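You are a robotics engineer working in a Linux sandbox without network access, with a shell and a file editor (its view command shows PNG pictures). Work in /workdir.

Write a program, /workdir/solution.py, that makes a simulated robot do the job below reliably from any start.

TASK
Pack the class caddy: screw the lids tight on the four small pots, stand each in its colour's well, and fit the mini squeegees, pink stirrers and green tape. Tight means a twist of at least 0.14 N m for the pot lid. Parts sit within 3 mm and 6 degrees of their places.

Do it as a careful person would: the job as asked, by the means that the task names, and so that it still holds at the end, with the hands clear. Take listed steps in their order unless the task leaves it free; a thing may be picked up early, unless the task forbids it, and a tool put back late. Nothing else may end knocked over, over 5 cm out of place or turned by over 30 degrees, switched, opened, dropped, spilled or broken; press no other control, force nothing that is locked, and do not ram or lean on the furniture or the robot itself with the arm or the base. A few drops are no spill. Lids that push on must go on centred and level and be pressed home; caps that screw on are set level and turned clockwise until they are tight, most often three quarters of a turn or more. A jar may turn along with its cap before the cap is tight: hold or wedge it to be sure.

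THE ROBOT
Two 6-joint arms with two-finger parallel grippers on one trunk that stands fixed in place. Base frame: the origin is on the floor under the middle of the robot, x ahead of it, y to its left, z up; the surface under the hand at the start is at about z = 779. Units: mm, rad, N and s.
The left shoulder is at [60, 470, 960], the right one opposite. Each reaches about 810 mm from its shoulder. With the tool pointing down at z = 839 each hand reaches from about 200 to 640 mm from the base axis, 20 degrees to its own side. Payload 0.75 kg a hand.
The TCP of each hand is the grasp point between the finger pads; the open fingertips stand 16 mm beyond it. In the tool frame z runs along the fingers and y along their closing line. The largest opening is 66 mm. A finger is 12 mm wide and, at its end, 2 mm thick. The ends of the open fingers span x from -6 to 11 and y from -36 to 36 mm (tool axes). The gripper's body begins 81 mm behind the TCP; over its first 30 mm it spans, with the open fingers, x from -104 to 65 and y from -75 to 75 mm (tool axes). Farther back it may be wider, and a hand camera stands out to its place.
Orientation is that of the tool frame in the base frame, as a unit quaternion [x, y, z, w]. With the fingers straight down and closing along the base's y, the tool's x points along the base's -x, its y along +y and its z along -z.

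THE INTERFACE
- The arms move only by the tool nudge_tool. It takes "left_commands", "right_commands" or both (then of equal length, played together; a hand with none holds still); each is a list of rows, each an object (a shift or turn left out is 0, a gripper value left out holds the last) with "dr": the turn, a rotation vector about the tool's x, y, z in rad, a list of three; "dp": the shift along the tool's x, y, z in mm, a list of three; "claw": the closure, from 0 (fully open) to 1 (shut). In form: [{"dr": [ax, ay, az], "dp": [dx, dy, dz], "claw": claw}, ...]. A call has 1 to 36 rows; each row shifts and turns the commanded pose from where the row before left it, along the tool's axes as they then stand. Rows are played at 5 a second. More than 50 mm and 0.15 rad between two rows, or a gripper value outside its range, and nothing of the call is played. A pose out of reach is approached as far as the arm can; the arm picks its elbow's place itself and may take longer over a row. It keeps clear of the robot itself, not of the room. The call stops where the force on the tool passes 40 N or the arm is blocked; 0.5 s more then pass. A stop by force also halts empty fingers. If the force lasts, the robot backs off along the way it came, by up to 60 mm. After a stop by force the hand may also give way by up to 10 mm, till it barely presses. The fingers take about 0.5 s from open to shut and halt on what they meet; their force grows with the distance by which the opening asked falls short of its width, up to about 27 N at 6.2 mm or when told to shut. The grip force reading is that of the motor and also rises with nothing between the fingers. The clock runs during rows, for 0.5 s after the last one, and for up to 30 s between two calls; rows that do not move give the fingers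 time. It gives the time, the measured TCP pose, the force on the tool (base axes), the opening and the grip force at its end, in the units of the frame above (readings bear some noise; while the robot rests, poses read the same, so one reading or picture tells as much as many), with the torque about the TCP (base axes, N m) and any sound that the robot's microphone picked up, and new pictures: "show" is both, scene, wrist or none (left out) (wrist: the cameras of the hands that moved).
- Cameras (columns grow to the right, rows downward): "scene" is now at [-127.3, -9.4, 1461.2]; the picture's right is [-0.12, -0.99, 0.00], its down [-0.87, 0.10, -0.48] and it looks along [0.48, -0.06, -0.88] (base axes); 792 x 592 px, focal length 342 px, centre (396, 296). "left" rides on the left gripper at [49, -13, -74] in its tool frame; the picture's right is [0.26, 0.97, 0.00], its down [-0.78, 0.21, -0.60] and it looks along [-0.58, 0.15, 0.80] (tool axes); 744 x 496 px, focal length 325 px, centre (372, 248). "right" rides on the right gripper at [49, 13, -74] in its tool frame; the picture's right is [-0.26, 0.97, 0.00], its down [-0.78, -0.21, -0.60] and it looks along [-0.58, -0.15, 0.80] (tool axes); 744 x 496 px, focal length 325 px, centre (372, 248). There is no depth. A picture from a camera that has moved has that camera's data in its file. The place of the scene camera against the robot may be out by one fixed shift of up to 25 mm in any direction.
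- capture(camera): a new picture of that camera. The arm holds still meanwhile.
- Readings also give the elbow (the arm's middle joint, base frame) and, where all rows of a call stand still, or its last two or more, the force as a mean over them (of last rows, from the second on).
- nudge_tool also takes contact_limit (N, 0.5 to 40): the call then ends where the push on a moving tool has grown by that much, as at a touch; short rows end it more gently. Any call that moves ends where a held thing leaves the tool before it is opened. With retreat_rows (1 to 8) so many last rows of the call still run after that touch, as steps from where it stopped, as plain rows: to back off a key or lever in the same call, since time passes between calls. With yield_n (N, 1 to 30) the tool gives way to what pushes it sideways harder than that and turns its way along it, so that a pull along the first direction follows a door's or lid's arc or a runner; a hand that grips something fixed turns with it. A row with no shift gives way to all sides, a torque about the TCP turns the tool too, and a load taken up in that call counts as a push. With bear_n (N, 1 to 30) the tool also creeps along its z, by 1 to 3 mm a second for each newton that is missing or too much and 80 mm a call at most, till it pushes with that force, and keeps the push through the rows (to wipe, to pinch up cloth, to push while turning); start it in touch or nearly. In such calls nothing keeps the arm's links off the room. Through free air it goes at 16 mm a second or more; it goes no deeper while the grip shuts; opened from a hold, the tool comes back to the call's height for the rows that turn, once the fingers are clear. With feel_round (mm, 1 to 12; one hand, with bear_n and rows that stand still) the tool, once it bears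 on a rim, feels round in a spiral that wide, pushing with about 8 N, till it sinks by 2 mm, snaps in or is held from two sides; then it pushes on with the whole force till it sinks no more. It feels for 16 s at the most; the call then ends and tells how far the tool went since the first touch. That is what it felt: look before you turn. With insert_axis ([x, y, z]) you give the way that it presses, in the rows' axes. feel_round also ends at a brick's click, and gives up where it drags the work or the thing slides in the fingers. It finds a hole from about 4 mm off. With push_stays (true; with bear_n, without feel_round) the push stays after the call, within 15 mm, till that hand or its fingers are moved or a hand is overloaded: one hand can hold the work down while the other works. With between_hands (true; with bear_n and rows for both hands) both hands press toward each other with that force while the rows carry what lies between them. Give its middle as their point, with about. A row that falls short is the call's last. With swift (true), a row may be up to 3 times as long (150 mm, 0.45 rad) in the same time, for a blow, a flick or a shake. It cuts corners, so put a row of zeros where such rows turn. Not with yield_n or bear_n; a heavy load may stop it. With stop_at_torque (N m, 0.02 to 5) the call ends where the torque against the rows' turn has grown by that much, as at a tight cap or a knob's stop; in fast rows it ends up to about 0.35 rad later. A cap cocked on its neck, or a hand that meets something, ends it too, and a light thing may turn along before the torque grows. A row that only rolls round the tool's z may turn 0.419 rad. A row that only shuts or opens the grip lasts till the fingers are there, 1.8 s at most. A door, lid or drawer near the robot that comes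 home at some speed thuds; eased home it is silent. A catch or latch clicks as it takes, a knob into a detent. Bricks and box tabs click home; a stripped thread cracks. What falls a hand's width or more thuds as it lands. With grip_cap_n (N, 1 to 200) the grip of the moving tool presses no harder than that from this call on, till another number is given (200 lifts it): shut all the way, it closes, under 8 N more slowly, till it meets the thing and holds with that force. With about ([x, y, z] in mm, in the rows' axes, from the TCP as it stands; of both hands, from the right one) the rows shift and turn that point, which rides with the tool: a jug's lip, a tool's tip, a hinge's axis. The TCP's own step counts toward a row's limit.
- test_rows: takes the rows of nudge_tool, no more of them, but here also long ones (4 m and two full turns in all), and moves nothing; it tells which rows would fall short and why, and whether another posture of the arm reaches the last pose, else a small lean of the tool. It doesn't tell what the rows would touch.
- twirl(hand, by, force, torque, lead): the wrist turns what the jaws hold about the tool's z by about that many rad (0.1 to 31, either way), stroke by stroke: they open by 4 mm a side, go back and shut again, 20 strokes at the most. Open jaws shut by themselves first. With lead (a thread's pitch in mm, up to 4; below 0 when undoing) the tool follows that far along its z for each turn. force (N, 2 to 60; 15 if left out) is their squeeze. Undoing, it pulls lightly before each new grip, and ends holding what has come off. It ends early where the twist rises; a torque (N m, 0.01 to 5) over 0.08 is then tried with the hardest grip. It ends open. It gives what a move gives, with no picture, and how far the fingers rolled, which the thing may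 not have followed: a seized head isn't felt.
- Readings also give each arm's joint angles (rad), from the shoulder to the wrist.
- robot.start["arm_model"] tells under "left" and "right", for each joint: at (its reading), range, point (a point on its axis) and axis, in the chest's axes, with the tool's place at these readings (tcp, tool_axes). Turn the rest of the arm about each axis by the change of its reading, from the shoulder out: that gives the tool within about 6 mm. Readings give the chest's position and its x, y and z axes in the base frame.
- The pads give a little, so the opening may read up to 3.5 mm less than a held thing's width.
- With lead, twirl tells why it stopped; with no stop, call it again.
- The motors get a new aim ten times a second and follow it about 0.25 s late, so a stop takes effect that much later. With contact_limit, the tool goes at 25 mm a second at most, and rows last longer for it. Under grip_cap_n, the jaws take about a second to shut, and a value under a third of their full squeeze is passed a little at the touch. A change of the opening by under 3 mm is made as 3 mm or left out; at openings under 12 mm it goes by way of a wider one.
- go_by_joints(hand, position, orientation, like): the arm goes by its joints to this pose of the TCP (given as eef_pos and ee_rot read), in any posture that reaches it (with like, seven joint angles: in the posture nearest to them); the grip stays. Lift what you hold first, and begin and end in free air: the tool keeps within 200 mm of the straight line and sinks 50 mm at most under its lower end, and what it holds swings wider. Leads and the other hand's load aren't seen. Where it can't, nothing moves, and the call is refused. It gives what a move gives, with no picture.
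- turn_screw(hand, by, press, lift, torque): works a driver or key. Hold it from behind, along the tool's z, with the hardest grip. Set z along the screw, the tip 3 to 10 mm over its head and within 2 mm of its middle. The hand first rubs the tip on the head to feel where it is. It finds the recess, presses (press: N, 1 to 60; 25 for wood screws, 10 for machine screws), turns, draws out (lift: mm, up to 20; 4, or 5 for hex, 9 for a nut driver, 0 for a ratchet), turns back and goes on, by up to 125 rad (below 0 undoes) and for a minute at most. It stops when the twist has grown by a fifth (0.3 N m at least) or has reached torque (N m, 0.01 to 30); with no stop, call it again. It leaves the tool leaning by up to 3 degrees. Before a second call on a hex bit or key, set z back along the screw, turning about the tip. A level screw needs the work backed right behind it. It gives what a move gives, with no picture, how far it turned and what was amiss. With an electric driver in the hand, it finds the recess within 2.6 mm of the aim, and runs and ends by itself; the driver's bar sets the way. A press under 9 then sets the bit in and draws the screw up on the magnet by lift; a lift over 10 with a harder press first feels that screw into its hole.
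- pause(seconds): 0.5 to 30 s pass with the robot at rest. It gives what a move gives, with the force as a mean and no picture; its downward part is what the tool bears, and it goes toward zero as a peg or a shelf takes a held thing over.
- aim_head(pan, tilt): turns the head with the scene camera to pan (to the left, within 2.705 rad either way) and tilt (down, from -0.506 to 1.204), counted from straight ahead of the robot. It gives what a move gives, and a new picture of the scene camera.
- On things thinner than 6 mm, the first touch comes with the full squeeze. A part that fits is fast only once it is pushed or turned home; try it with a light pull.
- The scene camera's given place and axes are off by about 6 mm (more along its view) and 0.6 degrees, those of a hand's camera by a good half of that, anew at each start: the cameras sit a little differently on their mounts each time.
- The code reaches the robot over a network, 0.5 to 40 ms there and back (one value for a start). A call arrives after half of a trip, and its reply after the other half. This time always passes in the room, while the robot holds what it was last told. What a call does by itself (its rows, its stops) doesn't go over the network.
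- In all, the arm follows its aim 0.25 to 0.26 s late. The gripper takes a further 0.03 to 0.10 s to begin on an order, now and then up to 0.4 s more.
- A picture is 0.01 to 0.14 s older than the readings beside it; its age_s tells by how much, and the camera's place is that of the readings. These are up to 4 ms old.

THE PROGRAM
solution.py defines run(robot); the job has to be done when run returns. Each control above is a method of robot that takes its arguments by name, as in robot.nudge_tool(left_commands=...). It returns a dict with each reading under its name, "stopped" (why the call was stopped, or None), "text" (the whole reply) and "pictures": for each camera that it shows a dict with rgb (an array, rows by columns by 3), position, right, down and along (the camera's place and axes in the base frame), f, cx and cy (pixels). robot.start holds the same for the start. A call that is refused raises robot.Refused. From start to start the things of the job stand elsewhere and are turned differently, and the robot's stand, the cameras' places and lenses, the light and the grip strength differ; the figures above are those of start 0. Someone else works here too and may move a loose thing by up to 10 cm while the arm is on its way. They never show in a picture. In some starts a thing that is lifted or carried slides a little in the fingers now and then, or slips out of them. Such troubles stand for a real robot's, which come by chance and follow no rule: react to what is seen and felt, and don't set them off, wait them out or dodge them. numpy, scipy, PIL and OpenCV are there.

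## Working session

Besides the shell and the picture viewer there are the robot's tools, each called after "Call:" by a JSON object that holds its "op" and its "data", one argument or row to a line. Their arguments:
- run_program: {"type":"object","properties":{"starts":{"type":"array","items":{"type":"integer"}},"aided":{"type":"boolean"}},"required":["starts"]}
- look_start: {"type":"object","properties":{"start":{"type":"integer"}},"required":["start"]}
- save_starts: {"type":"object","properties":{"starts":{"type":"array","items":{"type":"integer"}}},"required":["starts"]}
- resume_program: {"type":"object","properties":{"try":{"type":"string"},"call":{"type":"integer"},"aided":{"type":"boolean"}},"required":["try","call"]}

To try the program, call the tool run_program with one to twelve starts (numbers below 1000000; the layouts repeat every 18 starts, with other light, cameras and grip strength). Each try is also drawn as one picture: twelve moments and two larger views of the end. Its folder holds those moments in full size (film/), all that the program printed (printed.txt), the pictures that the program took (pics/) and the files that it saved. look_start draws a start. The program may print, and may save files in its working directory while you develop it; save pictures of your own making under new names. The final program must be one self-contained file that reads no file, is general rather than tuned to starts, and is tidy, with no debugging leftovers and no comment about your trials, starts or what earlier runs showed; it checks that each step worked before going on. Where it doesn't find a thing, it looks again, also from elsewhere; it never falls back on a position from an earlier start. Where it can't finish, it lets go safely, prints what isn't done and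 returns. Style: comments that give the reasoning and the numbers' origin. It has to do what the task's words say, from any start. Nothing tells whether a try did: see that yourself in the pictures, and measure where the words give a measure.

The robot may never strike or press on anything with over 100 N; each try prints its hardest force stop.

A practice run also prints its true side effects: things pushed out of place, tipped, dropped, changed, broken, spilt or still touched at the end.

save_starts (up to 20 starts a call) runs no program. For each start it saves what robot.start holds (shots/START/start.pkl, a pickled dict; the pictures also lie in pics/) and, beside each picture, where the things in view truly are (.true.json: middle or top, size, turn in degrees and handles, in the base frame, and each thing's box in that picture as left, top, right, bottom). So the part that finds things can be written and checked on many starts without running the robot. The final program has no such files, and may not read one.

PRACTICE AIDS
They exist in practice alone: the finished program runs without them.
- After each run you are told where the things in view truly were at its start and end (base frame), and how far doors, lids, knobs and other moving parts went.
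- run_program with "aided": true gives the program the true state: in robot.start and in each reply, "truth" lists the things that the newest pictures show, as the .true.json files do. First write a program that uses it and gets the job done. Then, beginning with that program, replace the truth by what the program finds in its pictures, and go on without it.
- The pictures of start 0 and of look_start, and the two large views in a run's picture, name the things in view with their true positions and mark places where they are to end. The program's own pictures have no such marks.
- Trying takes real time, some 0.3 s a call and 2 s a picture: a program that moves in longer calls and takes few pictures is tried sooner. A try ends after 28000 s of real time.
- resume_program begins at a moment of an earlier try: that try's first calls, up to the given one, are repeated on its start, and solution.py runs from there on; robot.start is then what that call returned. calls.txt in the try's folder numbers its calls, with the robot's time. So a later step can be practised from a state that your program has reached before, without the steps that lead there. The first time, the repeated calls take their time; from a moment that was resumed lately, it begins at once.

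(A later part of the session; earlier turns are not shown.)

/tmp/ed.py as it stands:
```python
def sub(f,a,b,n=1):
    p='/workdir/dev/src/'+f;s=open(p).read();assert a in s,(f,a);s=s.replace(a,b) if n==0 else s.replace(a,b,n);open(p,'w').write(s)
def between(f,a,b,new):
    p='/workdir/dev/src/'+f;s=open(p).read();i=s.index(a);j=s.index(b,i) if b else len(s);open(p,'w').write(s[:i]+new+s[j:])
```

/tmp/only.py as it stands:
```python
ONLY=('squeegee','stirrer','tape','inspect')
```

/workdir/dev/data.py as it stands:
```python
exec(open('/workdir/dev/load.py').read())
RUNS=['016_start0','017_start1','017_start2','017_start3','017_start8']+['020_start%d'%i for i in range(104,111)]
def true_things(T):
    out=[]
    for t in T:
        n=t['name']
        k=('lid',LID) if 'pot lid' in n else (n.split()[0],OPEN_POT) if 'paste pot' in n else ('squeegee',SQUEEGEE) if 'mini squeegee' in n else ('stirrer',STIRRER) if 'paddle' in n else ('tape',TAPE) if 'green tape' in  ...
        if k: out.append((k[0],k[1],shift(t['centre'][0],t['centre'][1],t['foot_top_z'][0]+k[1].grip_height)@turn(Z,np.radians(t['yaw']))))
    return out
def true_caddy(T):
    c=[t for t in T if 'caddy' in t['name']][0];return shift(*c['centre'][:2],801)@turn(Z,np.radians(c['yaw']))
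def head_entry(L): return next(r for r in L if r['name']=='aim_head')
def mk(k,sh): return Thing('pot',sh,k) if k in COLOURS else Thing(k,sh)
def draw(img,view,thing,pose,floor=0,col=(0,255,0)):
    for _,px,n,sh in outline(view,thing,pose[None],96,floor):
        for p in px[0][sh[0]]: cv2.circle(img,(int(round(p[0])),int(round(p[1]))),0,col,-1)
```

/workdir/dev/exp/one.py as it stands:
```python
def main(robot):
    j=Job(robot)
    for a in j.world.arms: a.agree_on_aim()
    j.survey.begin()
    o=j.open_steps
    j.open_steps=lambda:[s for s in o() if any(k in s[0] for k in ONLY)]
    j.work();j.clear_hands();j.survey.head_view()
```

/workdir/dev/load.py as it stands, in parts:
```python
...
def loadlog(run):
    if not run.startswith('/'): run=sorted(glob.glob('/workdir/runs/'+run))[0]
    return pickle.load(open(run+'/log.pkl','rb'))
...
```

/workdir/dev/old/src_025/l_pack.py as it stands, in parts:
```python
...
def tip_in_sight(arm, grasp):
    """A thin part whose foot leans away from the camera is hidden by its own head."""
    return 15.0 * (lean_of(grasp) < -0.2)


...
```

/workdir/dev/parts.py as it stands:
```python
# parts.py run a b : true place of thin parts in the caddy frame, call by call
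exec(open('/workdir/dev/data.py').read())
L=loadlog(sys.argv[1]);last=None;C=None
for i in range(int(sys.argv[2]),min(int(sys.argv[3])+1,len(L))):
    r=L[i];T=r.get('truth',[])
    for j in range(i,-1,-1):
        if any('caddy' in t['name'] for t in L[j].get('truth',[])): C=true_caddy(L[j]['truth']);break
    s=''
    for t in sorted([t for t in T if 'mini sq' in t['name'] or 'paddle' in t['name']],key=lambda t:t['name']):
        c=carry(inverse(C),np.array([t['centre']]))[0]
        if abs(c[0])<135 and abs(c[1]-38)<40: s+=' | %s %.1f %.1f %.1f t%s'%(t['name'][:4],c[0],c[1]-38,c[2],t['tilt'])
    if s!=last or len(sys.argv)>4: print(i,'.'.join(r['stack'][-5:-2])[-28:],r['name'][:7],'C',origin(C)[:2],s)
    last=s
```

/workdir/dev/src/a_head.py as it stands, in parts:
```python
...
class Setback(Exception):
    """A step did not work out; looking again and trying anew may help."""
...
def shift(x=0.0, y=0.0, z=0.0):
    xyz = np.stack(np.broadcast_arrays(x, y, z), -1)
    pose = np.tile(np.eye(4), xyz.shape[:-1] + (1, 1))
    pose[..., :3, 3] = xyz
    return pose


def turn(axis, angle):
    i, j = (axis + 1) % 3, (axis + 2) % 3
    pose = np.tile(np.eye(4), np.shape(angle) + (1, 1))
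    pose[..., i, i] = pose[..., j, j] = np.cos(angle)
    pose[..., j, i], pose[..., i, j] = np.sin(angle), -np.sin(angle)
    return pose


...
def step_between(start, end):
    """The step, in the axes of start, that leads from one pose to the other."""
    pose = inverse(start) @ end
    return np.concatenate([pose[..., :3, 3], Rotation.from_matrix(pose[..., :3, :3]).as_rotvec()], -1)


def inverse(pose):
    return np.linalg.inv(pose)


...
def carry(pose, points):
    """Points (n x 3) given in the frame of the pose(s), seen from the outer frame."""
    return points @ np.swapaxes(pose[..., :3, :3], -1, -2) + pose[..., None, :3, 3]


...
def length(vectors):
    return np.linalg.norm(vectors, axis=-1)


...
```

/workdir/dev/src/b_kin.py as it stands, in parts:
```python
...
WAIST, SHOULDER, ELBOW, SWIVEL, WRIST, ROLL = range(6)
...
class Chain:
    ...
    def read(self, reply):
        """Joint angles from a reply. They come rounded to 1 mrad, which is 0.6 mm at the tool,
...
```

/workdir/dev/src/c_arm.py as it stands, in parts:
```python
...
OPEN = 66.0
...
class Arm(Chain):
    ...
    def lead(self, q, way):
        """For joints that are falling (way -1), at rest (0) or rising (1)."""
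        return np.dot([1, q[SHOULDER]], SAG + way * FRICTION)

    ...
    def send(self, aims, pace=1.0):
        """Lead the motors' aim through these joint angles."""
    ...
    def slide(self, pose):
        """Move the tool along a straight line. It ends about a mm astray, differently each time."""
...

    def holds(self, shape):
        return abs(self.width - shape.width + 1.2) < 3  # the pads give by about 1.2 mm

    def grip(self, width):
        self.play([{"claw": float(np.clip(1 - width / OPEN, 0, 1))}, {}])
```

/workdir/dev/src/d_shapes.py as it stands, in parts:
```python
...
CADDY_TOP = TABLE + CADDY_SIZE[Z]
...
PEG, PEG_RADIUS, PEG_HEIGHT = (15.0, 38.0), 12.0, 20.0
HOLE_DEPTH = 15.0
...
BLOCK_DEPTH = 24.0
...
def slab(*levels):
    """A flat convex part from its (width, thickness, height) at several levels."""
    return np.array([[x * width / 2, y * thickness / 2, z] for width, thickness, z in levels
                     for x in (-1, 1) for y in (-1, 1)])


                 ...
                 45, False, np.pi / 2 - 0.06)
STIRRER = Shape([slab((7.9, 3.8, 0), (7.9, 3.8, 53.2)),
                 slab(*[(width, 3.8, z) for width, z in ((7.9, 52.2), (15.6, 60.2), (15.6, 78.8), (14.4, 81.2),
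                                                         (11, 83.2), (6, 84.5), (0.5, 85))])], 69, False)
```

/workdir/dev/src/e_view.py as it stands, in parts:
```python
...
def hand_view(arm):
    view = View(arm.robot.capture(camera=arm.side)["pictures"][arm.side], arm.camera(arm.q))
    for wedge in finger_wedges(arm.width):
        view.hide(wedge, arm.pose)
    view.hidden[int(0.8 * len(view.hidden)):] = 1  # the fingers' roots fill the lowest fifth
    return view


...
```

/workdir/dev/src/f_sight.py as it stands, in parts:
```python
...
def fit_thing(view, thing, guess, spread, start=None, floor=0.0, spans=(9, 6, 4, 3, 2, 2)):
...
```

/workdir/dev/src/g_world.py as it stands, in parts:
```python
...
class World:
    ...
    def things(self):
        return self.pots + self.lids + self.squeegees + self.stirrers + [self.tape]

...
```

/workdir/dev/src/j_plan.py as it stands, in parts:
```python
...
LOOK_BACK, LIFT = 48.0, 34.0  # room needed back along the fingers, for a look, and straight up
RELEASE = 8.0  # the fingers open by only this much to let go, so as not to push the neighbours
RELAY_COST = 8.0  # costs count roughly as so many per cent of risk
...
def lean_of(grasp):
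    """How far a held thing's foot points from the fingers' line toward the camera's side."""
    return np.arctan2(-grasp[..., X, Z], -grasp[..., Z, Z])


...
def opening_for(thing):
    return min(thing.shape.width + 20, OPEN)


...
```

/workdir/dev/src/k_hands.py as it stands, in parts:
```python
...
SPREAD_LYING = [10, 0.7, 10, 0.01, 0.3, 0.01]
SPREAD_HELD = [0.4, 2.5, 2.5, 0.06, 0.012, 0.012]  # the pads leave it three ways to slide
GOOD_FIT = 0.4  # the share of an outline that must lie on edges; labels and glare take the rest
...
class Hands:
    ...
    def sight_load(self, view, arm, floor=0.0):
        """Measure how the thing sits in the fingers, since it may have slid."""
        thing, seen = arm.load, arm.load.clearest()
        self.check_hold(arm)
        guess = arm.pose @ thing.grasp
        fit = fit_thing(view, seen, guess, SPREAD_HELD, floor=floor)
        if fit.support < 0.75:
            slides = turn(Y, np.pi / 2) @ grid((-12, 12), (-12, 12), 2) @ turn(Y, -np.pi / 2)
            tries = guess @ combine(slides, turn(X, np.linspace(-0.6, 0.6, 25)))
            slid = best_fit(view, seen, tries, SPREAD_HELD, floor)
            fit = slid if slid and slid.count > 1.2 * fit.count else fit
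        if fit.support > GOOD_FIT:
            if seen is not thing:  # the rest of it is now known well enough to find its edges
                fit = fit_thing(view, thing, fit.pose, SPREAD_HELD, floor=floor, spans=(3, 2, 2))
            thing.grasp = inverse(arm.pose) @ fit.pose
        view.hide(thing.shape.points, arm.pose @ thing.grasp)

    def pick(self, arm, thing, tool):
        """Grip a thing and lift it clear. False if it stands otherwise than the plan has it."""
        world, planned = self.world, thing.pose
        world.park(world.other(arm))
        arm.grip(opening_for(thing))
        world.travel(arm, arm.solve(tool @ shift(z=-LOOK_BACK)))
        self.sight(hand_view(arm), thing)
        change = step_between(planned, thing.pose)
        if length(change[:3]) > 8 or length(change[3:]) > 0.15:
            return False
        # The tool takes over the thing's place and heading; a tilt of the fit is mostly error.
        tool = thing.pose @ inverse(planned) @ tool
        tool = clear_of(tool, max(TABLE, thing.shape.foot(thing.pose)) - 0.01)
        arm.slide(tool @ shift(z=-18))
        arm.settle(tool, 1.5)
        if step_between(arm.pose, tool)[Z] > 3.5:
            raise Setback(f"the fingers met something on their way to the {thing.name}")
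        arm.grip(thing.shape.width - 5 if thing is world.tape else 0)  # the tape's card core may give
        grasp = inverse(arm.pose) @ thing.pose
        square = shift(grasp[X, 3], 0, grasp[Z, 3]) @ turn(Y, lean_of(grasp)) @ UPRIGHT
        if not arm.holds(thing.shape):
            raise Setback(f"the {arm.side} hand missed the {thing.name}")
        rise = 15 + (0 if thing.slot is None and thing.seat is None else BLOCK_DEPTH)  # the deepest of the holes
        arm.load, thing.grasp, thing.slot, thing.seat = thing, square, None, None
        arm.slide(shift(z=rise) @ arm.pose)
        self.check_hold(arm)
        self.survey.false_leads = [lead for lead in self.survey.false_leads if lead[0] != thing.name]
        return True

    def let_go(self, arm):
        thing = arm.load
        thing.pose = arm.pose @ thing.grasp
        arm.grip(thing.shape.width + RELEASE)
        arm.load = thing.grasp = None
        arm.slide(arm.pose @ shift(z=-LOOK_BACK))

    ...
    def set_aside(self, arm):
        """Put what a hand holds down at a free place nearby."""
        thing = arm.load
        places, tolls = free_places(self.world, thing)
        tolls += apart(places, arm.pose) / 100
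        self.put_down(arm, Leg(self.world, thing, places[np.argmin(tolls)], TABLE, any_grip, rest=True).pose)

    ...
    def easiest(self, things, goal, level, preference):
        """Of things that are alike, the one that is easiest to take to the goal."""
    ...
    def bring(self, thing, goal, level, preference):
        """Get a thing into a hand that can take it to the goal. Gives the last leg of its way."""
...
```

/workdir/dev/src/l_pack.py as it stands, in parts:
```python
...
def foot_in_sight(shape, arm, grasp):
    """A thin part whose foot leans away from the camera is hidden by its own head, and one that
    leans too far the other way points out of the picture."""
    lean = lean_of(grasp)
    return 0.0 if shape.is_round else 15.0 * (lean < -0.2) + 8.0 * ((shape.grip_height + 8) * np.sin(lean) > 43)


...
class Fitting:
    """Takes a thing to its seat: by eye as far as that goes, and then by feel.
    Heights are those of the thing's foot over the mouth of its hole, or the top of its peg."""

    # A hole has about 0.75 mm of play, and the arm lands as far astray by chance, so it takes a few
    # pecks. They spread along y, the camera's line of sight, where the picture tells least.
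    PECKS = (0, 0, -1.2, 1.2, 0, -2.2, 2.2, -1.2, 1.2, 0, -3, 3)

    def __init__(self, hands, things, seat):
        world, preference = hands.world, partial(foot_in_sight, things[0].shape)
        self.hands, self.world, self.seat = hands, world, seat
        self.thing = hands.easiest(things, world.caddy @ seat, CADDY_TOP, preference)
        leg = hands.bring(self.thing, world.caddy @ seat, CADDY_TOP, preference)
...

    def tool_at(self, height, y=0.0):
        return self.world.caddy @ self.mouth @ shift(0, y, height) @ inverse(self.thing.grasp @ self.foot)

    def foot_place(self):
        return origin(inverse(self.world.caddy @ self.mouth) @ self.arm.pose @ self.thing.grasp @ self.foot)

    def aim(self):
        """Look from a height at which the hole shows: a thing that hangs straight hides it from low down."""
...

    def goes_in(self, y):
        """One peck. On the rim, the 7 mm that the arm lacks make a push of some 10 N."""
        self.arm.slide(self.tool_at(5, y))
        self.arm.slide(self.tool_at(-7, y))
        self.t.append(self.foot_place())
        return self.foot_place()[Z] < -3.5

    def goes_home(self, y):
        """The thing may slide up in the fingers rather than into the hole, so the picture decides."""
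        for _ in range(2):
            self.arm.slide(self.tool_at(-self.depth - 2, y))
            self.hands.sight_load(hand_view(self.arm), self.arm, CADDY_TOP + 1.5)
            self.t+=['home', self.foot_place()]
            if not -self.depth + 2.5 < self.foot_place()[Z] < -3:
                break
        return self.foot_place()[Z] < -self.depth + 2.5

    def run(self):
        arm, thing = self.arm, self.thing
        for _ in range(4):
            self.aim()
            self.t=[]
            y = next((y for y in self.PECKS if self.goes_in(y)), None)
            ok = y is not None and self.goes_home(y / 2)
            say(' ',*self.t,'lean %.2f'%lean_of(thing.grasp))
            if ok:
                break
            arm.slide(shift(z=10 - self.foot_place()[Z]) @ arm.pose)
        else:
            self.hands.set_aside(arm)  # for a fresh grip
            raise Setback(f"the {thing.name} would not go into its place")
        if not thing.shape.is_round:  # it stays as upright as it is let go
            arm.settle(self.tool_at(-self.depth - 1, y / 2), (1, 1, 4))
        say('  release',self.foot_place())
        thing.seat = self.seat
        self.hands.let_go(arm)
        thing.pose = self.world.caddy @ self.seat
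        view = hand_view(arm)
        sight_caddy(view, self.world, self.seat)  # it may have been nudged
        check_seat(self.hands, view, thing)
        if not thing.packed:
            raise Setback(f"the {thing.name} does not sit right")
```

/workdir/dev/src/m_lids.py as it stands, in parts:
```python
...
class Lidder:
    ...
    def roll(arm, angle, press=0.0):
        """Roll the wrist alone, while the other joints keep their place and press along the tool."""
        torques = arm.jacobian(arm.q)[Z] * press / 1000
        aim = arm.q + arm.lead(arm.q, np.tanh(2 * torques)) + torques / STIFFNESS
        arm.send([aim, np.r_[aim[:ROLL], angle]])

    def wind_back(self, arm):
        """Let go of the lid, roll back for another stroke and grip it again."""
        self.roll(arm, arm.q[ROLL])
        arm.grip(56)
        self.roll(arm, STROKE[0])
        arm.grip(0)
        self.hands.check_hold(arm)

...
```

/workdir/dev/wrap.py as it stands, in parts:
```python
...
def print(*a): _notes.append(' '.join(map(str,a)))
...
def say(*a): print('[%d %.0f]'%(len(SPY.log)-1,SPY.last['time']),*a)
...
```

View /tmp/ov.png

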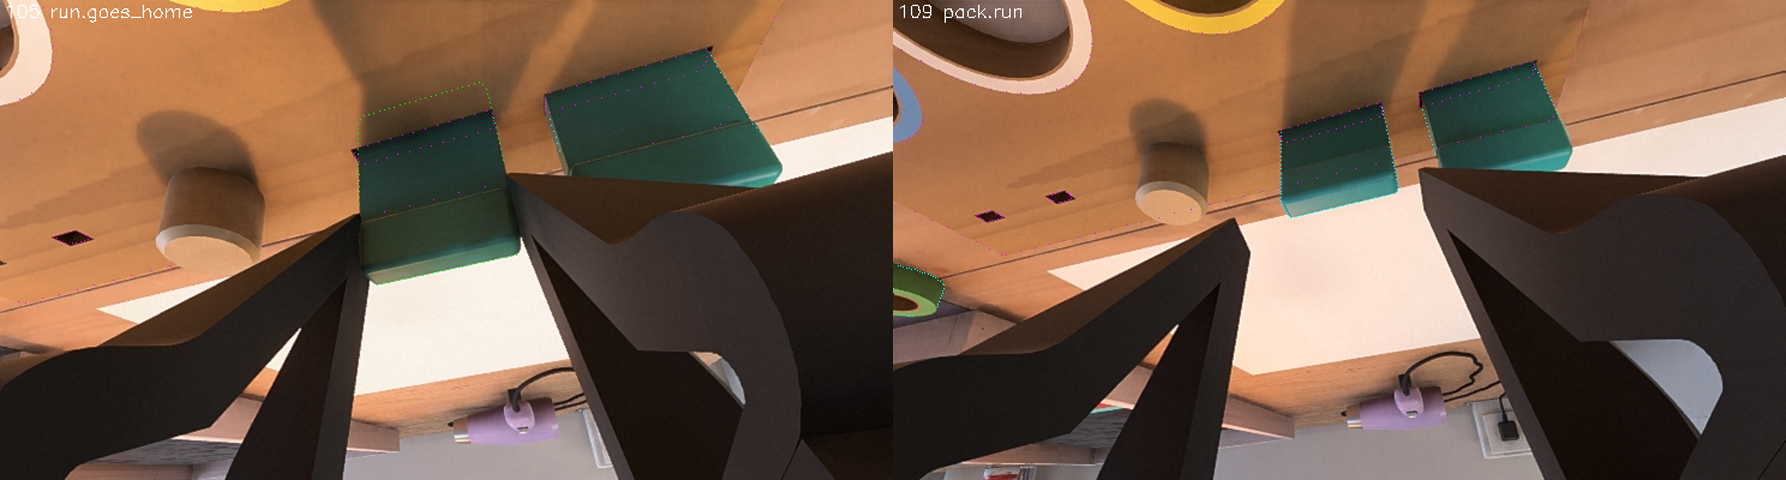

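```bash
cd /workdir; python3 - <<'E'
exec(open('/tmp/ed.py').read())
sub('c_arm.py','''    def holds(self''','''    def relax(self):
        """Stop pressing, so that the arm does not jump when it lets go of something."""
        self.send([self.q + self.lead(self.q, 0)])

    def holds(self''')
sub('k_hands.py','''        thing.pose = arm.pose @ thing.grasp
        arm.grip(thing.shape.width + RELEASE)''','''        arm.relax()
        thing.pose = arm.pose @ thing.grasp
        arm.grip(thing.shape.width + RELEASE)''')
sub('m_lids.py','self.roll(arm, arm.q[ROLL])\n','arm.relax()\n',0)
sub('j_plan.py','''    return min(thing.shape.width + 20, OPEN)''','''    return min(thing.shape.width + (20 if thing.seat is None else RELEASE), OPEN)''')
sub('j_plan.py','RELEASE = 8.0','RELEASE = 7.0')
sub('d_shapes.py','slab((7.9, 3.8, 0), (7.9, 3.8, 53.2))','slab((7.85, 3.8, 0), (7.85, 3.8, 53.2))')
sub('d_shapes.py','((7.9, 52.2)','((7.85, 52.2)')
sub('k_hands.py','SPREAD_HELD = [0.4, 2.5, 2.5, 0.06, 0.012, 0.012]','SPREAD_HELD = [0.4, 0.7, 2.5, 0.1, 0.012, 0.012]')
between('k_hands.py','        fit = fit_thing(view, seen, guess, SPREAD_HELD, floor=floor)','        if fit.support < 0.75','''        # A long thing's sides fit at any lean, and only its foot tells, so several leans are tried.
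        fit = max((fit_thing(view, seen, guess, SPREAD_HELD, guess @ turn(X, lean), floor)
                   for lean in (0, -0.08, 0.08, -0.16, 0.16)), key=lambda each: each.count)
''')
sub('k_hands.py','''        rise = 15 + (0 if thing.slot is None and thing.seat is None else BLOCK_DEPTH)  # the deepest of the holes
''','''        # What is in the caddy is only taken to be set upright, so it stays in its hole.
        rise = 3 if thing.seat is not None else 15 + BLOCK_DEPTH * (thing.slot is not None)
''')
between('l_pack.py','    # A hole has about','    def tool_at','''    # A hole has about 0.75 mm of play, and the arm lands as far astray by chance, so it may take a
    # few pecks. They spread along y, the camera's line of sight, where the picture tells least.
    PECKS = (0, 0, -1.2, 1.2, 0, -2.2, 2.2, -1.2, 1.2, 0)

    def __init__(self, hands, things, seat):
        world = hands.world
        self.hands, self.world, self.seat = hands, world, seat
        preference = any_grip if things[0].seat is seat or things[0].shape.is_round else partial(foot_in_sight, things[0].shape)
        self.thing = hands.easiest(things, world.caddy @ seat, CADDY_TOP, preference)
        leg = hands.bring(self.thing, world.caddy @ seat, CADDY_TOP, preference)
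        self.arm = leg.arm
        self.depth = PEG_HEIGHT if self.thing is world.tape else HOLE_DEPTH
        self.foot = shift(z=-self.thing.shape.grip_height)
        self.mouth = inverse(world.caddy) @ leg.pose @ self.foot @ shift(z=self.depth)  # turned as the arm likes it

''')
sub('l_pack.py','return 0.0 if shape.is_round else 15.0','return 15.0')
between('l_pack.py','    def goes_in','        if not thing.shape.is_round:  # it stays','''    def goes_in(self, y):
        """One peck. On the rim, the 5 mm that the arm lacks make a push of some 8 N, which may swing
        the thing round in the fingers; hence each peck has a look of its own."""
        self.aim()
        self.arm.slide(self.tool_at(5, y))
        self.arm.slide(self.tool_at(-5.5, y))
        self.t.append(self.foot_place())
        return self.foot_place()[Z] < -3

    def goes_home(self, y):
        """The thing may give way in the fingers rather than go into the hole, so the picture decides."""
        grasp = self.thing.grasp
        for _ in range(2):
            self.arm.slide(self.tool_at(-self.depth - 2, y))
            self.hands.sight_load(hand_view(self.arm), self.arm, CADDY_TOP + 1.5)
            self.t+=['home', self.foot_place()]
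            if self.foot_place()[Z] < -self.depth + 2.5:
                # With its foot hidden, only how far it has slid is seen better than before.
                self.thing.grasp = grasp @ shift(z=step_between(grasp, self.thing.grasp)[Z])
                return True
            if self.foot_place()[Z] > -3 or length(self.foot_place()[:2]) > 4:
                break
        return False

    def run(self):
        arm, thing = self.arm, self.thing
        is_in = length(self.foot_place() + [0, 0, self.depth]) < 8
        self.t=[]
        for y in self.PECKS:
            if (is_in or self.goes_in(y)) and self.goes_home(y / 2):
                break
            is_in = False
            arm.slide(shift(z=8 - self.foot_place()[Z]) @ arm.pose)
        else:
            say(' ',*self.t,'lean %.2f'%lean_of(thing.grasp))
            self.hands.set_aside(arm)  # for a fresh grip
            raise Setback(f"the {thing.name} would not go into its place")
        say(' ',*self.t,'lean %.2f'%lean_of(thing.grasp))
''')
sub('l_pack.py','self.tool_at(-self.depth - 1, y / 2), (1, 1, 4)','self.tool_at(-self.depth - 0.5, y / 2), (1.2, 1, 4)')
E
sh dev/mk.sh dev/exp/one.py /tmp/only.py
```

```text
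(no output)
```

Call:
{"op": "run_program", "data": {
  "starts": [19,22,23,24],
  "aided": true
}}

```text
start 19: the program ran to its end; ended at 314 s after 236 calls; force stops 0; side effects: none; picture: runs/032_start19/film.png
truly, at the start (base frame, mm): class caddy middle [465.0, -65.0, 800.0], turned -90.0 degrees; red paste pot middle [334.0, 108.0, 797.0], turned -61.0 degrees; yellow paste pot middle [480.0, 191.0, 797.0], turned -166.0 degrees; white paste pot middle [347.0, 184.0, 797.0], turned 91.0 degrees; blue paste pot middle [461.0, 118.0, 797.0], turned -71.0 degrees; mini squeegee middle [383.0, -259.0, 810.0], turned -94.0 degrees; paddle stirrer middle [379.0, -316.0, 826.0], turned -94.0 degrees; mini squeegee middle [433.0, -263.0, 810.0], turned -94.0 degrees; paddle stirrer middle [428.0, -320.0, 826.0], turned -94.0 degrees; green tape roll middle [547.0, -300.0, 787.0], turned 97.0 degrees; pot lid middle [315.0, 6.0, 785.0], turned 123.0 degrees; pot lid middle [331.0, -161.0, 785.0], turned -115.0 degrees; pot lid middle [305.0, -301.0, 785.0], turned 82.0 degrees; pot lid middle [449.0, -395.0, 785.0], turned -136.0 degrees; drying block middle [406.0, -285.0, 793.0], turned -94.0 degrees
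truly, at the end (base frame, mm): class caddy middle [464.0, -65.0, 800.0], turned -90.0 degrees; red paste pot middle [334.0, 108.0, 797.0], turned -61.0 degrees; yellow paste pot middle [480.0, 191.0, 797.0], turned -166.0 degrees; white paste pot middle [347.0, 184.0, 797.0], turned 91.0 degrees; blue paste pot middle [461.0, 118.0, 797.0], turned -71.0 degrees; mini squeegee middle [501.0, 29.0, 812.0], turned -90.0 degrees; paddle stirrer middle [503.0, -133.0, 828.0], turned -90.0 degrees; mini squeegee middle [502.0, -20.0, 812.0], turned 90.0 degrees; paddle stirrer middle [502.0, -168.0, 828.0], turned -90.0 degrees; green tape roll middle [502.0, -82.0, 808.0], turned 47.0 degrees; pot lid middle [315.0, 6.0, 785.0], turned 123.0 degrees; pot lid middle [331.0, -161.0, 785.0], turned -115.0 degrees; pot lid middle [305.0, -301.0, 785.0], turned 82.0 degrees; pot lid middle [449.0, -395.0, 785.0], turned -136.0 degrees; drying block middle [405.0, -285.0, 793.0], turned -95.0 degrees
setbacks 1 not done 0

start 22: the program ran to its end; ended at 384 s after 251 calls; force stops 0; side effects: none; picture: runs/032_start22/film.png
truly, at the start (base frame, mm): class caddy middle [533.0, -71.0, 800.0], turned -100.0 degrees; red paste pot middle [384.0, -208.0, 797.0], turned 99.0 degrees; yellow paste pot middle [564.0, 140.0, 797.0], turned 117.0 degrees; white paste pot middle [394.0, 189.0, 797.0], turned 161.0 degrees; blue paste pot middle [388.0, 106.0, 797.0], turned -32.0 degrees; mini squeegee middle [490.0, -262.0, 810.0], turned -94.0 degrees; paddle stirrer middle [487.0, -319.0, 826.0], turned -94.0 degrees; mini squeegee middle [540.0, -266.0, 810.0], turned -94.0 degrees; paddle stirrer middle [537.0, -322.0, 826.0], turned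 -94.0 degrees; green tape roll middle [416.0, -302.0, 786.0], turned -116.0 degrees; pot lid middle [392.0, 11.0, 785.0], turned -66.0 degrees; pot lid middle [337.0, -108.0, 785.0], turned -168.0 degrees; pot lid middle [406.0, -105.0, 785.0], turned 79.0 degrees; pot lid middle [402.0, -439.0, 785.0], turned 20.0 degrees; drying block middle [514.0, -288.0, 793.0], turned -94.0 degrees
truly, at the end (base frame, mm): class caddy middle [532.0, -71.0, 800.0], turned -100.0 degrees; red paste pot middle [384.0, -208.0, 797.0], turned 99.0 degrees; yellow paste pot middle [564.0, 140.0, 797.0], turned 117.0 degrees; white paste pot middle [394.0, 189.0, 797.0], turned 161.0 degrees; blue paste pot middle [388.0, 106.0, 797.0], turned -32.0 degrees; mini squeegee middle [586.0, 16.0, 812.0], turned -100.0 degrees; paddle stirrer middle [552.0, -180.0, 828.0], turned 79.0 degrees; mini squeegee middle [577.0, -33.0, 812.0], turned -100.0 degrees; paddle stirrer middle [559.0, -145.0, 828.0], turned -99.0 degrees; green tape roll middle [568.0, -93.0, 808.0], turned 113.0 degrees; pot lid middle [392.0, 11.0, 785.0], turned -66.0 degrees; pot lid middle [337.0, -108.0, 785.0], turned -168.0 degrees; pot lid middle [406.0, -105.0, 785.0], turned 79.0 degrees; pot lid middle [402.0, -439.0, 785.0], turned 20.0 degrees; drying block middle [513.0, -288.0, 793.0], turned -95.0 degrees
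setbacks 1 not done 0

start 23: the program ran to its end; ended at 383 s after 263 calls; force stops 0; side effects: none; picture: runs/032_start23/film.png
truly, at the start (base frame, mm): class caddy middle [426.0, 33.0, 800.0], turned -86.0 degrees; red paste pot middle [250.0, 214.0, 797.0], turned 46.0 degrees; yellow paste pot middle [443.0, 212.0, 797.0], turned -74.0 degrees; white paste pot middle [444.0, 290.0, 797.0], turned -117.0 degrees; blue paste pot middle [362.0, 224.0, 797.0], turned -128.0 degrees; mini squeegee middle [409.0, -151.0, 810.0], turned -86.0 degrees; paddle stirrer middle [413.0, -208.0, 826.0], turned -86.0 degrees; mini squeegee middle [459.0, -148.0, 810.0], turned -86.0 degrees; paddle stirrer middle [463.0, -205.0, 826.0], turned -86.0 degrees; green tape roll middle [313.0, -201.0, 786.0], turned 175.0 degrees; pot lid middle [275.0, 127.0, 785.0], turned -1.0 degrees; pot lid middle [247.0, 50.0, 785.0], turned 98.0 degrees; pot lid middle [305.0, -28.0, 785.0], turned -135.0 degrees; pot lid middle [266.0, -123.0, 785.0], turned -77.0 degrees; drying block middle [436.0, -174.0, 793.0], turned -86.0 degrees
truly, at the end (base frame, mm): class caddy middle [426.0, 34.0, 800.0], turned -86.0 degrees; red paste pot middle [250.0, 214.0, 797.0], turned 46.0 degrees; yellow paste pot middle [443.0, 212.0, 797.0], turned -74.0 degrees; white paste pot middle [444.0, 290.0, 797.0], turned -117.0 degrees; blue paste pot middle [362.0, 224.0, 797.0], turned -128.0 degrees; mini squeegee middle [458.0, 130.0, 812.0], turned -86.0 degrees; paddle stirrer middle [471.0, -66.0, 828.0], turned 94.0 degrees; mini squeegee middle [461.0, 82.0, 812.0], turned -86.0 degrees; paddle stirrer middle [468.0, -31.0, 828.0], turned -85.0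 degrees; green tape roll middle [464.0, 21.0, 808.0], turned -1.0 degrees; pot lid middle [275.0, 127.0, 785.0], turned -1.0 degrees; pot lid middle [247.0, 50.0, 785.0], turned 98.0 degrees; pot lid middle [305.0, -28.0, 785.0], turned -135.0 degrees; pot lid middle [266.0, -123.0, 785.0], turned -77.0 degrees; drying block middle [434.0, -175.0, 793.0], turned -86.0 degrees; screen transfer middle [703.0, -450.0, 789.0], its own corners [[556.0, -222.0, 789.0], [556.0, -679.0, 789.0], [850.0, -679.0, 789.0], [850.0, -222.0, 789.0]], 99% lying open
setbacks 1 not done 0

start 24: the program ran to its end; ended at 923 s after 657 calls; force stops 0; side effects: none; picture: runs/032_start24/film.png
truly, at the start (base frame, mm): class caddy middle [543.0, 43.0, 800.0], turned -86.0 degrees; red paste pot middle [343.0, 225.0, 797.0], turned -37.0 degrees; yellow paste pot middle [585.0, 254.0, 797.0], turned 177.0 degrees; white paste pot middle [408.0, 135.0, 797.0], turned -52.0 degrees; blue paste pot middle [432.0, 244.0, 797.0], turned 72.0 degrees; mini squeegee middle [480.0, -143.0, 810.0], turned -79.0 degrees; paddle stirrer middle [492.0, -199.0, 826.0], turned -79.0 degrees; mini squeegee middle [529.0, -134.0, 810.0], turned -79.0 degrees; paddle stirrer middle [541.0, -189.0, 826.0], turned -79.0 degrees; green tape roll middle [414.0, -107.0, 786.0], turned 89.0 degrees; pot lid middle [339.0, -87.0, 785.0], turned 31.0 degrees; pot lid middle [412.0, 60.0, 785.0], turned -100.0 degrees; pot lid middle [415.0, -40.0, 785.0], turned -108.0 degrees; pot lid middle [396.0, -222.0, 785.0], turned 76.0 degrees; drying block middle [510.0, -162.0, 793.0], turned -79.0 degrees
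truly, at the end (base frame, mm): class caddy middle [544.0, 41.0, 800.0], turned -86.0 degrees; red paste pot middle [343.0, 225.0, 797.0], turned -37.0 degrees; yellow paste pot middle [585.0, 254.0, 797.0], turned 177.0 degrees; white paste pot middle [408.0, 135.0, 797.0], turned -52.0 degrees; blue paste pot middle [432.0, 244.0, 797.0], turned 72.0 degrees; mini squeegee middle [575.0, 138.0, 812.0], turned -86.0 degrees; paddle stirrer middle [335.0, 30.0, 781.0], turned -61.0 degrees; mini squeegee middle [578.0, 88.0, 812.0], turned -87.0 degrees; paddle stirrer middle [589.0, -58.0, 829.0], turned -83.0 degrees; green tape roll middle [582.0, 27.0, 808.0], turned 63.0 degrees; pot lid middle [339.0, -87.0, 785.0], turned 31.0 degrees; pot lid middle [412.0, 60.0, 785.0], turned -100.0 degrees; pot lid middle [415.0, -40.0, 785.0], turned -108.0 degrees; pot lid middle [396.0, -222.0, 785.0], turned 76.0 degrees; drying block middle [509.0, -162.0, 793.0], turned -79.0 degrees
setbacks 20 not done 0
```

```bash
cd /workdir; cat > dev/final.py <<'E'
# final.py runs : true end state in the caddy frame, from the log of an aided run
exec(open('/workdir/dev/data.py').read())
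for run in sorted(sum([glob.glob('/workdir/runs/'+a) for a in sys.argv[1:]],[])):
    L=loadlog(run);T=[r for r in L if r['name']=='aim_head'][-1].get('truth')
    if not T: continue
    C=true_caddy(T);s=[]
    for t in T:
        c=carry(inverse(C),np.array([t['centre']]))[0]
        if any(k in t['name'] for k in('mini sq','paddle','green tape')): s.append('%s %.0f %.1f z%.0f t%d'%(t['name'][:4],c[0],c[1]-38,c[2],t['tilt']))
    print(run[14:],' | '.join(sorted(s)))
E
python3 dev/final.py '032*'; for s in 19 22 23; do echo == $s; grep -v "True$\|release\|SETBACK" runs/032_start$s/notes.txt | cut -c1-250; done; echo; grep -v "release" runs/032_start24/notes.txt | cut -c1-300 | head -90
```

```text
032_start19 gree 17 0.0 z7 t0 | mini -45 0.0 z11 t0 | mini -94 -1.0 z11 t0 | padd 103 0.0 z27 t0 | padd 68 1.0 z27 t0
032_start22 gree 15 1.3 z7 t0 | mini -45 -0.3 z11 t3 | mini -95 0.1 z11 t0 | padd 104 0.6 z27 t0 | padd 68 1.4 z27 t0
032_start23 gree 16 -1.0 z7 t0 | mini -45 0.3 z11 t0 | mini -94 0.6 z11 t0 | padd 103 -0.1 z27 t0 | padd 68 -0.6 z27 t0
032_start24 gree 17 -1.1 z7 t0 | mini -45 -0.8 z11 t2 | mini -95 -0.3 z11 t0 | padd -4 -247.3 z-20 t90 | padd 102 -0.0 z28 t0
== 19
[64 115] fit a squeegee at -95 mm
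[86 141]   [-0.07  1.44 -2.99] [ 0.02  0.86 -4.87] home [  0.33  -0.96 -13.2 ] lean 0.76
[91 145]   seat squeegee [ 0.57  4.69 -0.3  -0.06 -0.01 -0.02] False
fit a squeegee at -95 mm: the squeegee does not sit right
[97 151] fit a squeegee at -95 mm
[110 170]   home [  0.15  -2.64 -13.  ] lean -0.52
[115 174] fit a squeegee at -45 mm
[134 207]   [ 0.19  0.42 -4.91] home [ -0.14   0.47 -14.79] lean 0.46
[139 211] fit a stirrer at +68 mm
[164 236]   [ 1.27  0.75 -1.2 ] [-0.42  0.45 -2.97] [ 0.25 -2.3  -3.4 ] home [ -0.96  -3.17 -15.81] lean 0.00
[169 240] fit a stirrer at +103 mm
[185 257]   [ 0.65 -0.86 -3.45] home [ -0.99  -1.01 -15.68] lean 0.01
[190 261]   caddy fit 0.358974358974359 14
[190 261] fit a tape at +15 mm
[223 291]   [ 3.43  1.64 -0.58] [ 1.84  1.4  -2.45] [ 1.9  -0.42 -1.45] [ 0.47 -0.18 -4.05] home [  0.33  -1.42 -18.76] lean -0.47
[227 294] inspect the caddy
[236 314] end; cpu 24 pictures 60
== 22
[67 130] fit a squeegee at -95 mm
[105 193]   [-0.48  0.19 -4.38] home [  0.76  -0.06 -14.59] lean 0.92
[110 197] fit a squeegee at -45 mm
[148 256]   [-1.05 -0.56 -4.54] home [  0.62  -0.65 -15.11] lean 0.85
[153 261] fit a stirrer at +68 mm
[172 281]   [-0.98 -0.36 -5.27] home [ -0.96  -2.12 -15.2 ] lean 0.24
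[177 286]   seat stirrer [ 0.35  6.27 -0.01 -0.1  -0.   -0.  ] False
fit a stirrer at +68 mm: the stirrer does not sit right
[183 292] fit a stirrer at +68 mm
[194 305]   home [  0.28  -0.19 -14.98] lean 0.40
[199 309] fit a stirrer at +103 mm
[216 333]   [ 0.62 -0.61 -6.41] home [ -0.36  -0.67 -14.94] lean -0.11
[221 337] fit a tape at +15 mm
[238 362]   [ 0.03 -0.9  -7.45] home [  1.32  -0.19 -19.64] lean -0.39
[242 366] inspect the caddy
[251 384] end; cpu 26 pictures 60
== 23
[62 108] fit a squeegee at -95 mm
[102 171]   [ 0.25  0.25 -5.05] home [  0.07   0.31 -14.85] lean 0.79
[107 176] fit a squeegee at -45 mm
[151 236]   [ 2.71  0.67 -0.92] [ 0.46  0.41 -3.6 ] home [  1.39  -0.47 -13.02] lean 0.90
[156 241]   seat squeegee [-0.38  3.8  -0.2  -0.03 -0.01 -0.02] False
fit a squeegee at -45 mm: the squeegee does not sit right
[162 246] fit a squeegee at -45 mm
[175 263]   home [  0.16   0.51 -14.41] lean -0.00
[180 268] fit a stirrer at +68 mm
[202 290]   [ 0.47 -3.49 -0.09] [-1.05 -0.32 -4.48] home [  0.29  -0.57 -15.07] lean 0.32
[207 294] fit a stirrer at +103 mm
[224 318]   [ 0.34  0.01 -6.12] home [ -0.69  -0.25 -15.05] lean -0.12
[230 323] fit a tape at +15 mm
[248 352]   [-0.15 -0.64 -5.44] home [ -0.13  -0.48 -19.89] lean -0.40
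[252 356] inspect the caddy
[263 383] end; cpu 26 pictures 62

[65 125] fit a squeegee at -95 mm
[100 185]   [-0.43 -0.46 -4.4 ] home [  0.34  -0.64 -15.06] lean 0.90
[105 189]   seat squeegee [-0.42  2.68  0.34 -0.03  0.01  0.02] True
[105 189] fit a squeegee at -45 mm
[145 255]   [ 0.06 -0.01 -5.04] home [ -0.6   -0.85 -15.45] lean 0.92
[150 260]   seat squeegee [ 0.75  2.29  0.1  -0.04  0.   -0.03] True
[150 260] fit a stirrer at +68 mm
[166 282]   caddy fit 0.0 0
fit a stirrer at +68 mm: the caddy is not where it was seen
[166 282] SETBACK ['run', 'goes_in', 'aim']
[171 287] fit a stirrer at +68 mm
[175 298]   caddy fit 0.5294117647058824 9
fit a stirrer at +68 mm: the caddy is not where it was seen
[175 298] SETBACK ['run', 'goes_in', 'aim']
[180 302] fit a stirrer at +68 mm
[189 316]   caddy fit 0.0 0
fit a stirrer at +68 mm: the caddy is not where it was seen
[189 316] SETBACK ['run', 'goes_in', 'aim']
[194 321] fit a stirrer at +68 mm
[203 335]   caddy fit 0.9 9
fit a stirrer at +68 mm: the caddy is not where it was seen
[203 335] SETBACK ['run', 'goes_in', 'aim']
[208 339] fit a stirrer at +68 mm
[217 353]   caddy fit 1.0 9
fit a stirrer at +68 mm: the caddy is not where it was seen
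[217 353] SETBACK ['run', 'goes_in', 'aim']
[222 358] fit a stirrer at +103 mm
[226 369]   caddy fit 0.0 0
fit a stirrer at +103 mm: the caddy is not where it was seen
[226 369] SETBACK ['run', 'goes_in', 'aim']
[231 374] fit a stirrer at +103 mm
[235 384]   caddy fit 0.0 0
fit a stirrer at +103 mm: the caddy is not where it was seen
[235 384] SETBACK ['run', 'goes_in', 'aim']
[240 389] fit a stirrer at +103 mm
[244 399]   caddy fit 0.0 0
fit a stirrer at +103 mm: the caddy is not where it was seen
[244 399] SETBACK ['run', 'goes_in', 'aim']
[249 404] fit a stirrer at +103 mm
[253 414]   caddy fit 0.0 0
fit a stirrer at +103 mm: the caddy is not where it was seen
[253 414] SETBACK ['run', 'goes_in', 'aim']
[258 419] fit a stirrer at +103 mm
[262 429]   caddy fit 0.0 0
fit a stirrer at +103 mm: the caddy is not where it was seen
[262 429] SETBACK ['run', 'goes_in', 'aim']
[267 434] fit a tape at +15 mm
[293 484]   [-0.07  0.64 -4.26] home [  0.1    1.25 -20.5 ] lean -0.65
[297 487]   seat tape [ 1.29  0.33  0.2   0.   -0.   -0.14] True
[297 487] inspect the caddy
[301 496]   seat squeegee [-0.05  5.34  0.22 -0.12  0.01  0.01] False
[301 496]   seat squeegee [ 0.81  5.18  0.36 -0.11 -0.   -0.  ] False
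[304 503]   seat tape [ 1.26  0.07  0.19  0.03 -0.    0.01] True
inspect the caddy: not everything sits right
[304 503] SETBACK []
[310 509] fit a squeegee at -95 mm
[394 571]   [0.84 1.32 0.04] [ 2.    2.28 -1.63] [-1.23 -0.86 -4.95] home [-1.27 -4.93 -5.24] [0.38 4.76 4.5 ] [-0.15 -1.24 -4.75] home [ 0.76  0.57 -8.27] home [ 1.67  1.6  -8.4 ] [-0.87 -1.28 -5.11] home [ 0.17  0.6  -8.38] home [ 1.02  1.27 -8.24] [-0.41  1.94 -4.9 ] home [ 0.23  3.1  -8.34] home
fit a squeegee at -95 mm: the squeegee would not go into its place
[404 590] SETBACK ['run']
[410 596] fit a squeegee at -95 mm
[435 626]   [-3.26 -0.81 -0.65] [ 0.71 -0.1  -4.11] home [  0.65   0.29 -14.87] lean 0.90
[441 631]   seat squeegee [-0.27  3.4   0.27 -0.09  0.   -0.07] False
fit a squeegee at -95 mm: the squeegee does not sit right
[441 631] SETBACK ['run']
[447 637] fit a squeegee at -95 mm
[462 656]   [ 0.67 -0.36 -6.26] home [  0.57  -0.11 -14.94] lean -0.41
[467 660]   seat squeegee [ 0.54 -4.75  0.42 -0.08 -0.   -0.01] False
fit a squeegee at -95 mm: the squeegee does not sit right
[467 660] SETBACK ['run']
[473 666] fit a squeegee at -95 mm
[496 691]   [ 2.88  2.06 -0.97] [ 0.79  0.56 -7.22] home [  0.88   1.1  -15.04] lean -0.32
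[501 696]   seat squeegee [ 0.48 -3.24  0.63 -0.    0.   -0.  ] False
fit a squeegee at -95 mm: the squeegee does not sit right
[501 696] SETBACK ['run']
[507 702] fit a squeegee at -95 mm
[518 720]   home [  0.53   1.77 -15.31] lean -0.27
[523 724]   seat squeegee [0.33 0.67 0.57 0.06 0.   0.  ] True
[523 724] fit a squeegee at -45 mm
[534 740]   home [  0.84  -1.22 -14.89] lean 0.52
[539 744]   seat squeegee [ 0.91 -1.34  0.08  0.02  0.01 -0.02] True
[539 744] inspect the caddy
[543 751]   seat squeegee [ 0.67  0.15 -0.02 -0.01  0.    0.  ] True
[543 751]   seat squeegee [ 0.9  -1.11  0.24 -0.01  0.   -0.02] True
[546 759]   seat tape [ 1.6  -1.08  0.19  0.03 -0.    0.  ] True
[546 759] fit a stirrer at +68 mm
fit a stirrer at +68 mm: the right hand missed the stirrer
[554 773] SETBACK ['__init__', 'bring', 'pick']
[560 778] fit a stirrer at +68 mm
   !! call 572 stopped in row 3 (right hand): the held thing left the tool; the commanded pose is now the measured one
   !! call 572 heard: thud
```

```bash
cd /workdir; python3 dev/parts.py 032_start24 305 400 | cut -c1-150 | head -60; grep -A12 "^\[560" runs/032_start24/notes.txt | cut -c1-200; python3 dev/see.py 032_start24 166,175,310-345 0.6
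```

```text
305 main.work.attempt nudge_t C [542.  43.]  | mini -95.4 2.8 11.0 t8 | mini -45.3 2.3 11.0 t8
319 __init__.bring.pick nudge_t C [543.  44.]  | mini -94.5 1.7 11.0 t7 | mini -44.3 2.2 11.0 t8
320 pick.slide.follow nudge_t C [543.  44.]  | mini -94.4 2.7 17.0 t7 | mini -44.3 2.2 11.0 t8
321 aim.travel.follow nudge_t C [543.  44.]  | mini -93.8 -3.4 46.0 t7 | mini -44.3 2.2 11.0 t8
323 goes_in.slide.follow nudge_t C [543.  44.]  | mini -93.6 -0.4 28.0 t3 | mini -44.3 2.2 11.0 t8
324 goes_in.slide.follow nudge_t C [543.  44.]  | mini -93.5 0.6 25.0 t3 | mini -44.3 2.2 11.0 t8
325 run.slide.follow nudge_t C [543.  44.]  | mini -91.5 0.5 33.0 t3 | mini -44.3 2.2 11.0 t8
326 aim.travel.follow nudge_t C [543.  44.]  | mini -91.7 -1.5 39.0 t2 | mini -44.3 2.2 11.0 t8
327 pack.run.goes_in capture C [543.  44.]  | mini -92.7 -1.4 39.0 t2 | mini -44.3 2.2 11.0 t8
328 goes_in.slide.follow nudge_t C [543.  44.]  | mini -93.5 0.6 32.0 t2 | mini -44.3 2.2 11.0 t8
329 goes_in.slide.follow nudge_t C [543.  44.]  | mini -92.5 1.5 25.0 t2 | mini -44.3 2.2 11.0 t8
330 run.slide.follow nudge_t C [543.  44.]  | mini -92.5 0.5 35.0 t3 | mini -44.3 2.2 11.0 t8
331 aim.travel.follow nudge_t C [543.  44.]  | mini -93.7 -1.4 43.0 t3 | mini -44.3 2.2 11.0 t8
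332 pack.run.goes_in capture C [543.  44.]  | mini -93.6 -0.4 43.0 t3 | mini -44.3 2.2 11.0 t8
333 goes_in.slide.follow nudge_t C [543.  44.]  | mini -93.7 -2.4 32.0 t3 | mini -44.3 2.2 11.0 t8
334 goes_in.slide.follow nudge_t C [543.  44.]  | mini -95.6 -0.2 23.0 t3 | mini -44.3 2.2 11.0 t8
335 goes_home.slide.follow nudge_t C [543.  44.]  | mini -95.6 -0.2 12.0 t3 | mini -44.3 2.2 11.0 t8
337 run.slide.follow nudge_t C [542.  43.]  | mini -94.0 0.3 27.0 t3 | mini -44.7 2.0 11.0 t8
338 aim.travel.follow nudge_t C [542.  43.]  | mini -93.8 3.3 31.0 t6 | mini -44.7 2.0 11.0 t8
340 goes_in.slide.follow nudge_t C [542.  43.]  | mini -95.7 3.5 27.0 t5 | mini -44.7 2.0 11.0 t8
341 goes_in.slide.follow nudge_t C [542.  43.]  | mini -94.6 5.4 26.0 t3 | mini -44.7 2.0 11.0 t8
342 run.slide.follow nudge_t C [542.  43.]  | mini -94.7 4.4 30.0 t3 | mini -44.7 2.0 11.0 t8
343 aim.travel.follow nudge_t C [542.  43.]  | mini -96.0 0.5 35.0 t2 | mini -44.7 2.0 11.0 t8
345 goes_in.slide.follow nudge_t C [542.  44.]  | mini -95.2 -1.6 23.0 t2 | mini -43.7 2.0 11.0 t8
346 goes_in.slide.follow nudge_t C [542.  44.]  | mini -94.1 -0.7 14.0 t2 | mini -43.7 2.0 11.0 t8
347 goes_home.slide.follow nudge_t C [542.  43.]  | mini -95.6 -0.2 11.0 t1 | mini -45.4 1.3 11.0 t8
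349 goes_home.slide.follow nudge_t C [542.  43.]  | mini -94.5 0.7 11.0 t1 | mini -45.3 2.3 11.0 t8
351 run.slide.follow nudge_t C [542.  43.]  | mini -93.6 -0.4 27.0 t1 | mini -45.4 1.3 11.0 t8
352 aim.travel.follow nudge_t C [542.  43.]  | mini -96.7 -2.2 31.0 t1 | mini -45.4 1.3 11.0 t8
354 goes_in.slide.follow nudge_t C [542.  43.]  | mini -94.9 -4.3 26.0 t1 | mini -45.4 1.3 11.0 t8
355 goes_in.slide.follow nudge_t C [541.  43.]  | mini -96.1 -0.5 14.0 t0 | mini -44.7 2.0 11.0 t8
356 goes_home.slide.follow nudge_t C [541.  43.]  | mini -94.9 1.4 11.0 t0 | mini -44.7 2.0 11.0 t8
358 goes_home.slide.follow nudge_t C [542.  43.]  | mini -93.9 1.3 11.0 t1 | mini -44.7 2.0 11.0 t8
360 run.slide.follow nudge_t C [542.  43.]  | mini -93.9 1.3 28.0 t1 | mini -44.7 2.0 11.0 t8
361 aim.travel.follow nudge_t C [542.  43.]  | mini -94.2 -1.7 32.0 t1 | mini -44.7 2.0 11.0 t8
363 goes_in.slide.follow nudge_t C [542.  43.]  | mini -92.8 3.2 25.0 t1 | mini -44.7 2.0 11.0 t8
364 goes_in.slide.follow nudge_t C [542.  43.]  | mini -95.6 -0.2 14.0 t2 | mini -45.3 2.3 11.0 t8
365 goes_home.slide.follow nudge_t C [542.  43.]  | mini -95.5 0.8 11.0 t1 | mini -45.3 2.3 11.0 t8
367 goes_home.slide.follow nudge_t C [542.  43.]  | mini -94.5 0.7 11.0 t1 | mini -44.3 2.2 11.0 t8
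369 run.slide.follow nudge_t C [542.  43.]  | mini -93.5 0.6 27.0 t1 | mini -44.3 2.2 11.0 t8
370 aim.travel.follow nudge_t C [542.  43.]  | mini -95.9 -4.2 31.0 t2 | mini -44.3 2.2 11.0 t8
372 goes_in.slide.follow nudge_t C [542.  43.]  | mini -94.7 -2.3 26.0 t2 | mini -44.3 2.2 11.0 t8
373 goes_in.slide.follow nudge_t C [542.  43.]  | mini -95.0 0.4 14.0 t2 | mini -44.7 2.0 11.0 t8
374 goes_home.slide.follow nudge_t C [542.  43.]  | mini -93.9 1.3 11.0 t2 | mini -44.7 2.0 11.0 t8
378 run.slide.follow nudge_t C [541.  43.]  | mini -94.9 1.4 27.0 t2 | mini -44.6 3.0 11.0 t8
379 aim.travel.follow nudge_t C [541.  43.]  | mini -96.0 0.5 32.0 t3 | mini -44.6 3.0 11.0 t8
380 pack.run.goes_in capture C [541.  43.]  | mini -95.0 0.4 33.0 t3 | mini -44.6 3.0 11.0 t8
381 goes_in.slide.follow nudge_t C [541.  43.]  | mini -95.0 0.4 23.0 t2 | mini -44.6 3.0 11.0 t8
382 goes_in.slide.follow nudge_t C [541.  43.]  | mini -96.0 0.5 12.0 t2 | mini -44.6 3.0 11.0 t8
383 goes_home.slide.follow nudge_t C [541.  43.]  | mini -93.9 1.3 11.0 t2 | mini -44.6 3.0 11.0 t8
387 run.slide.follow nudge_t C [541.  43.]  | mini -93.9 1.3 26.0 t2 | mini -44.6 3.0 11.0 t8
388 aim.travel.follow nudge_t C [541.  43.]  | mini -95.1 -0.6 31.0 t1 | mini -44.6 3.0 11.0 t8
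390 goes_in.slide.follow nudge_t C [541.  43.]  | mini -96.1 -0.5 22.0 t1 | mini -44.7 2.0 11.0 t8
391 goes_in.slide.follow nudge_t C [541.  43.]  | mini -95.0 0.4 14.0 t0 | mini -44.7 2.0 11.0 t8
392 goes_home.slide.follow nudge_t C [541.  43.]  | mini -93.9 1.3 11.0 t0 | mini -44.7 2.0 11.0 t8
394 run.slide.follow nudge_t C [541.  43.]  | mini -93.8 2.3 26.0 t1 | mini -44.7 2.0 11.0 t8
395 put_down.travel.follow nudge_t C [541.  43.]  | mini -95.8 2.5 208.0 t1 | mini -44.7 2.0 11.0 t8
396 put_down.travel.follow nudge_t C [541.  43.]  | mini -44.7 2.0 11.0 t8
[560 778] fit a stirrer at +68 mm
   !! call 572 stopped in row 3 (right hand): the held thing left the tool; the commanded pose is now the measured one
   !! call 572 heard: thud
fit a stirrer at +68 mm: stopped in row 3 (right hand): the held thing left the tool; the commanded pose is now the measured one
[572 797] SETBACK ['run', 'goes_in', 'aim', 'travel', 'follow', 'send', 'play']
[578 802] fit a stirrer at +68 mm
fit a stirrer at +68 mm: the right hand missed the stirrer
[586 819] SETBACK ['__init__', 'bring', 'pick']
[592 824] fit a stirrer at +68 mm
fit a stirrer at +68 mm: the right hand missed the stirrer
[601 844] SETBACK ['__init__', 'bring', 'pick']
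[607 849] fit a stirrer at +68 mm
fit a stirrer at +68 mm: the right hand missed the stirrer
```

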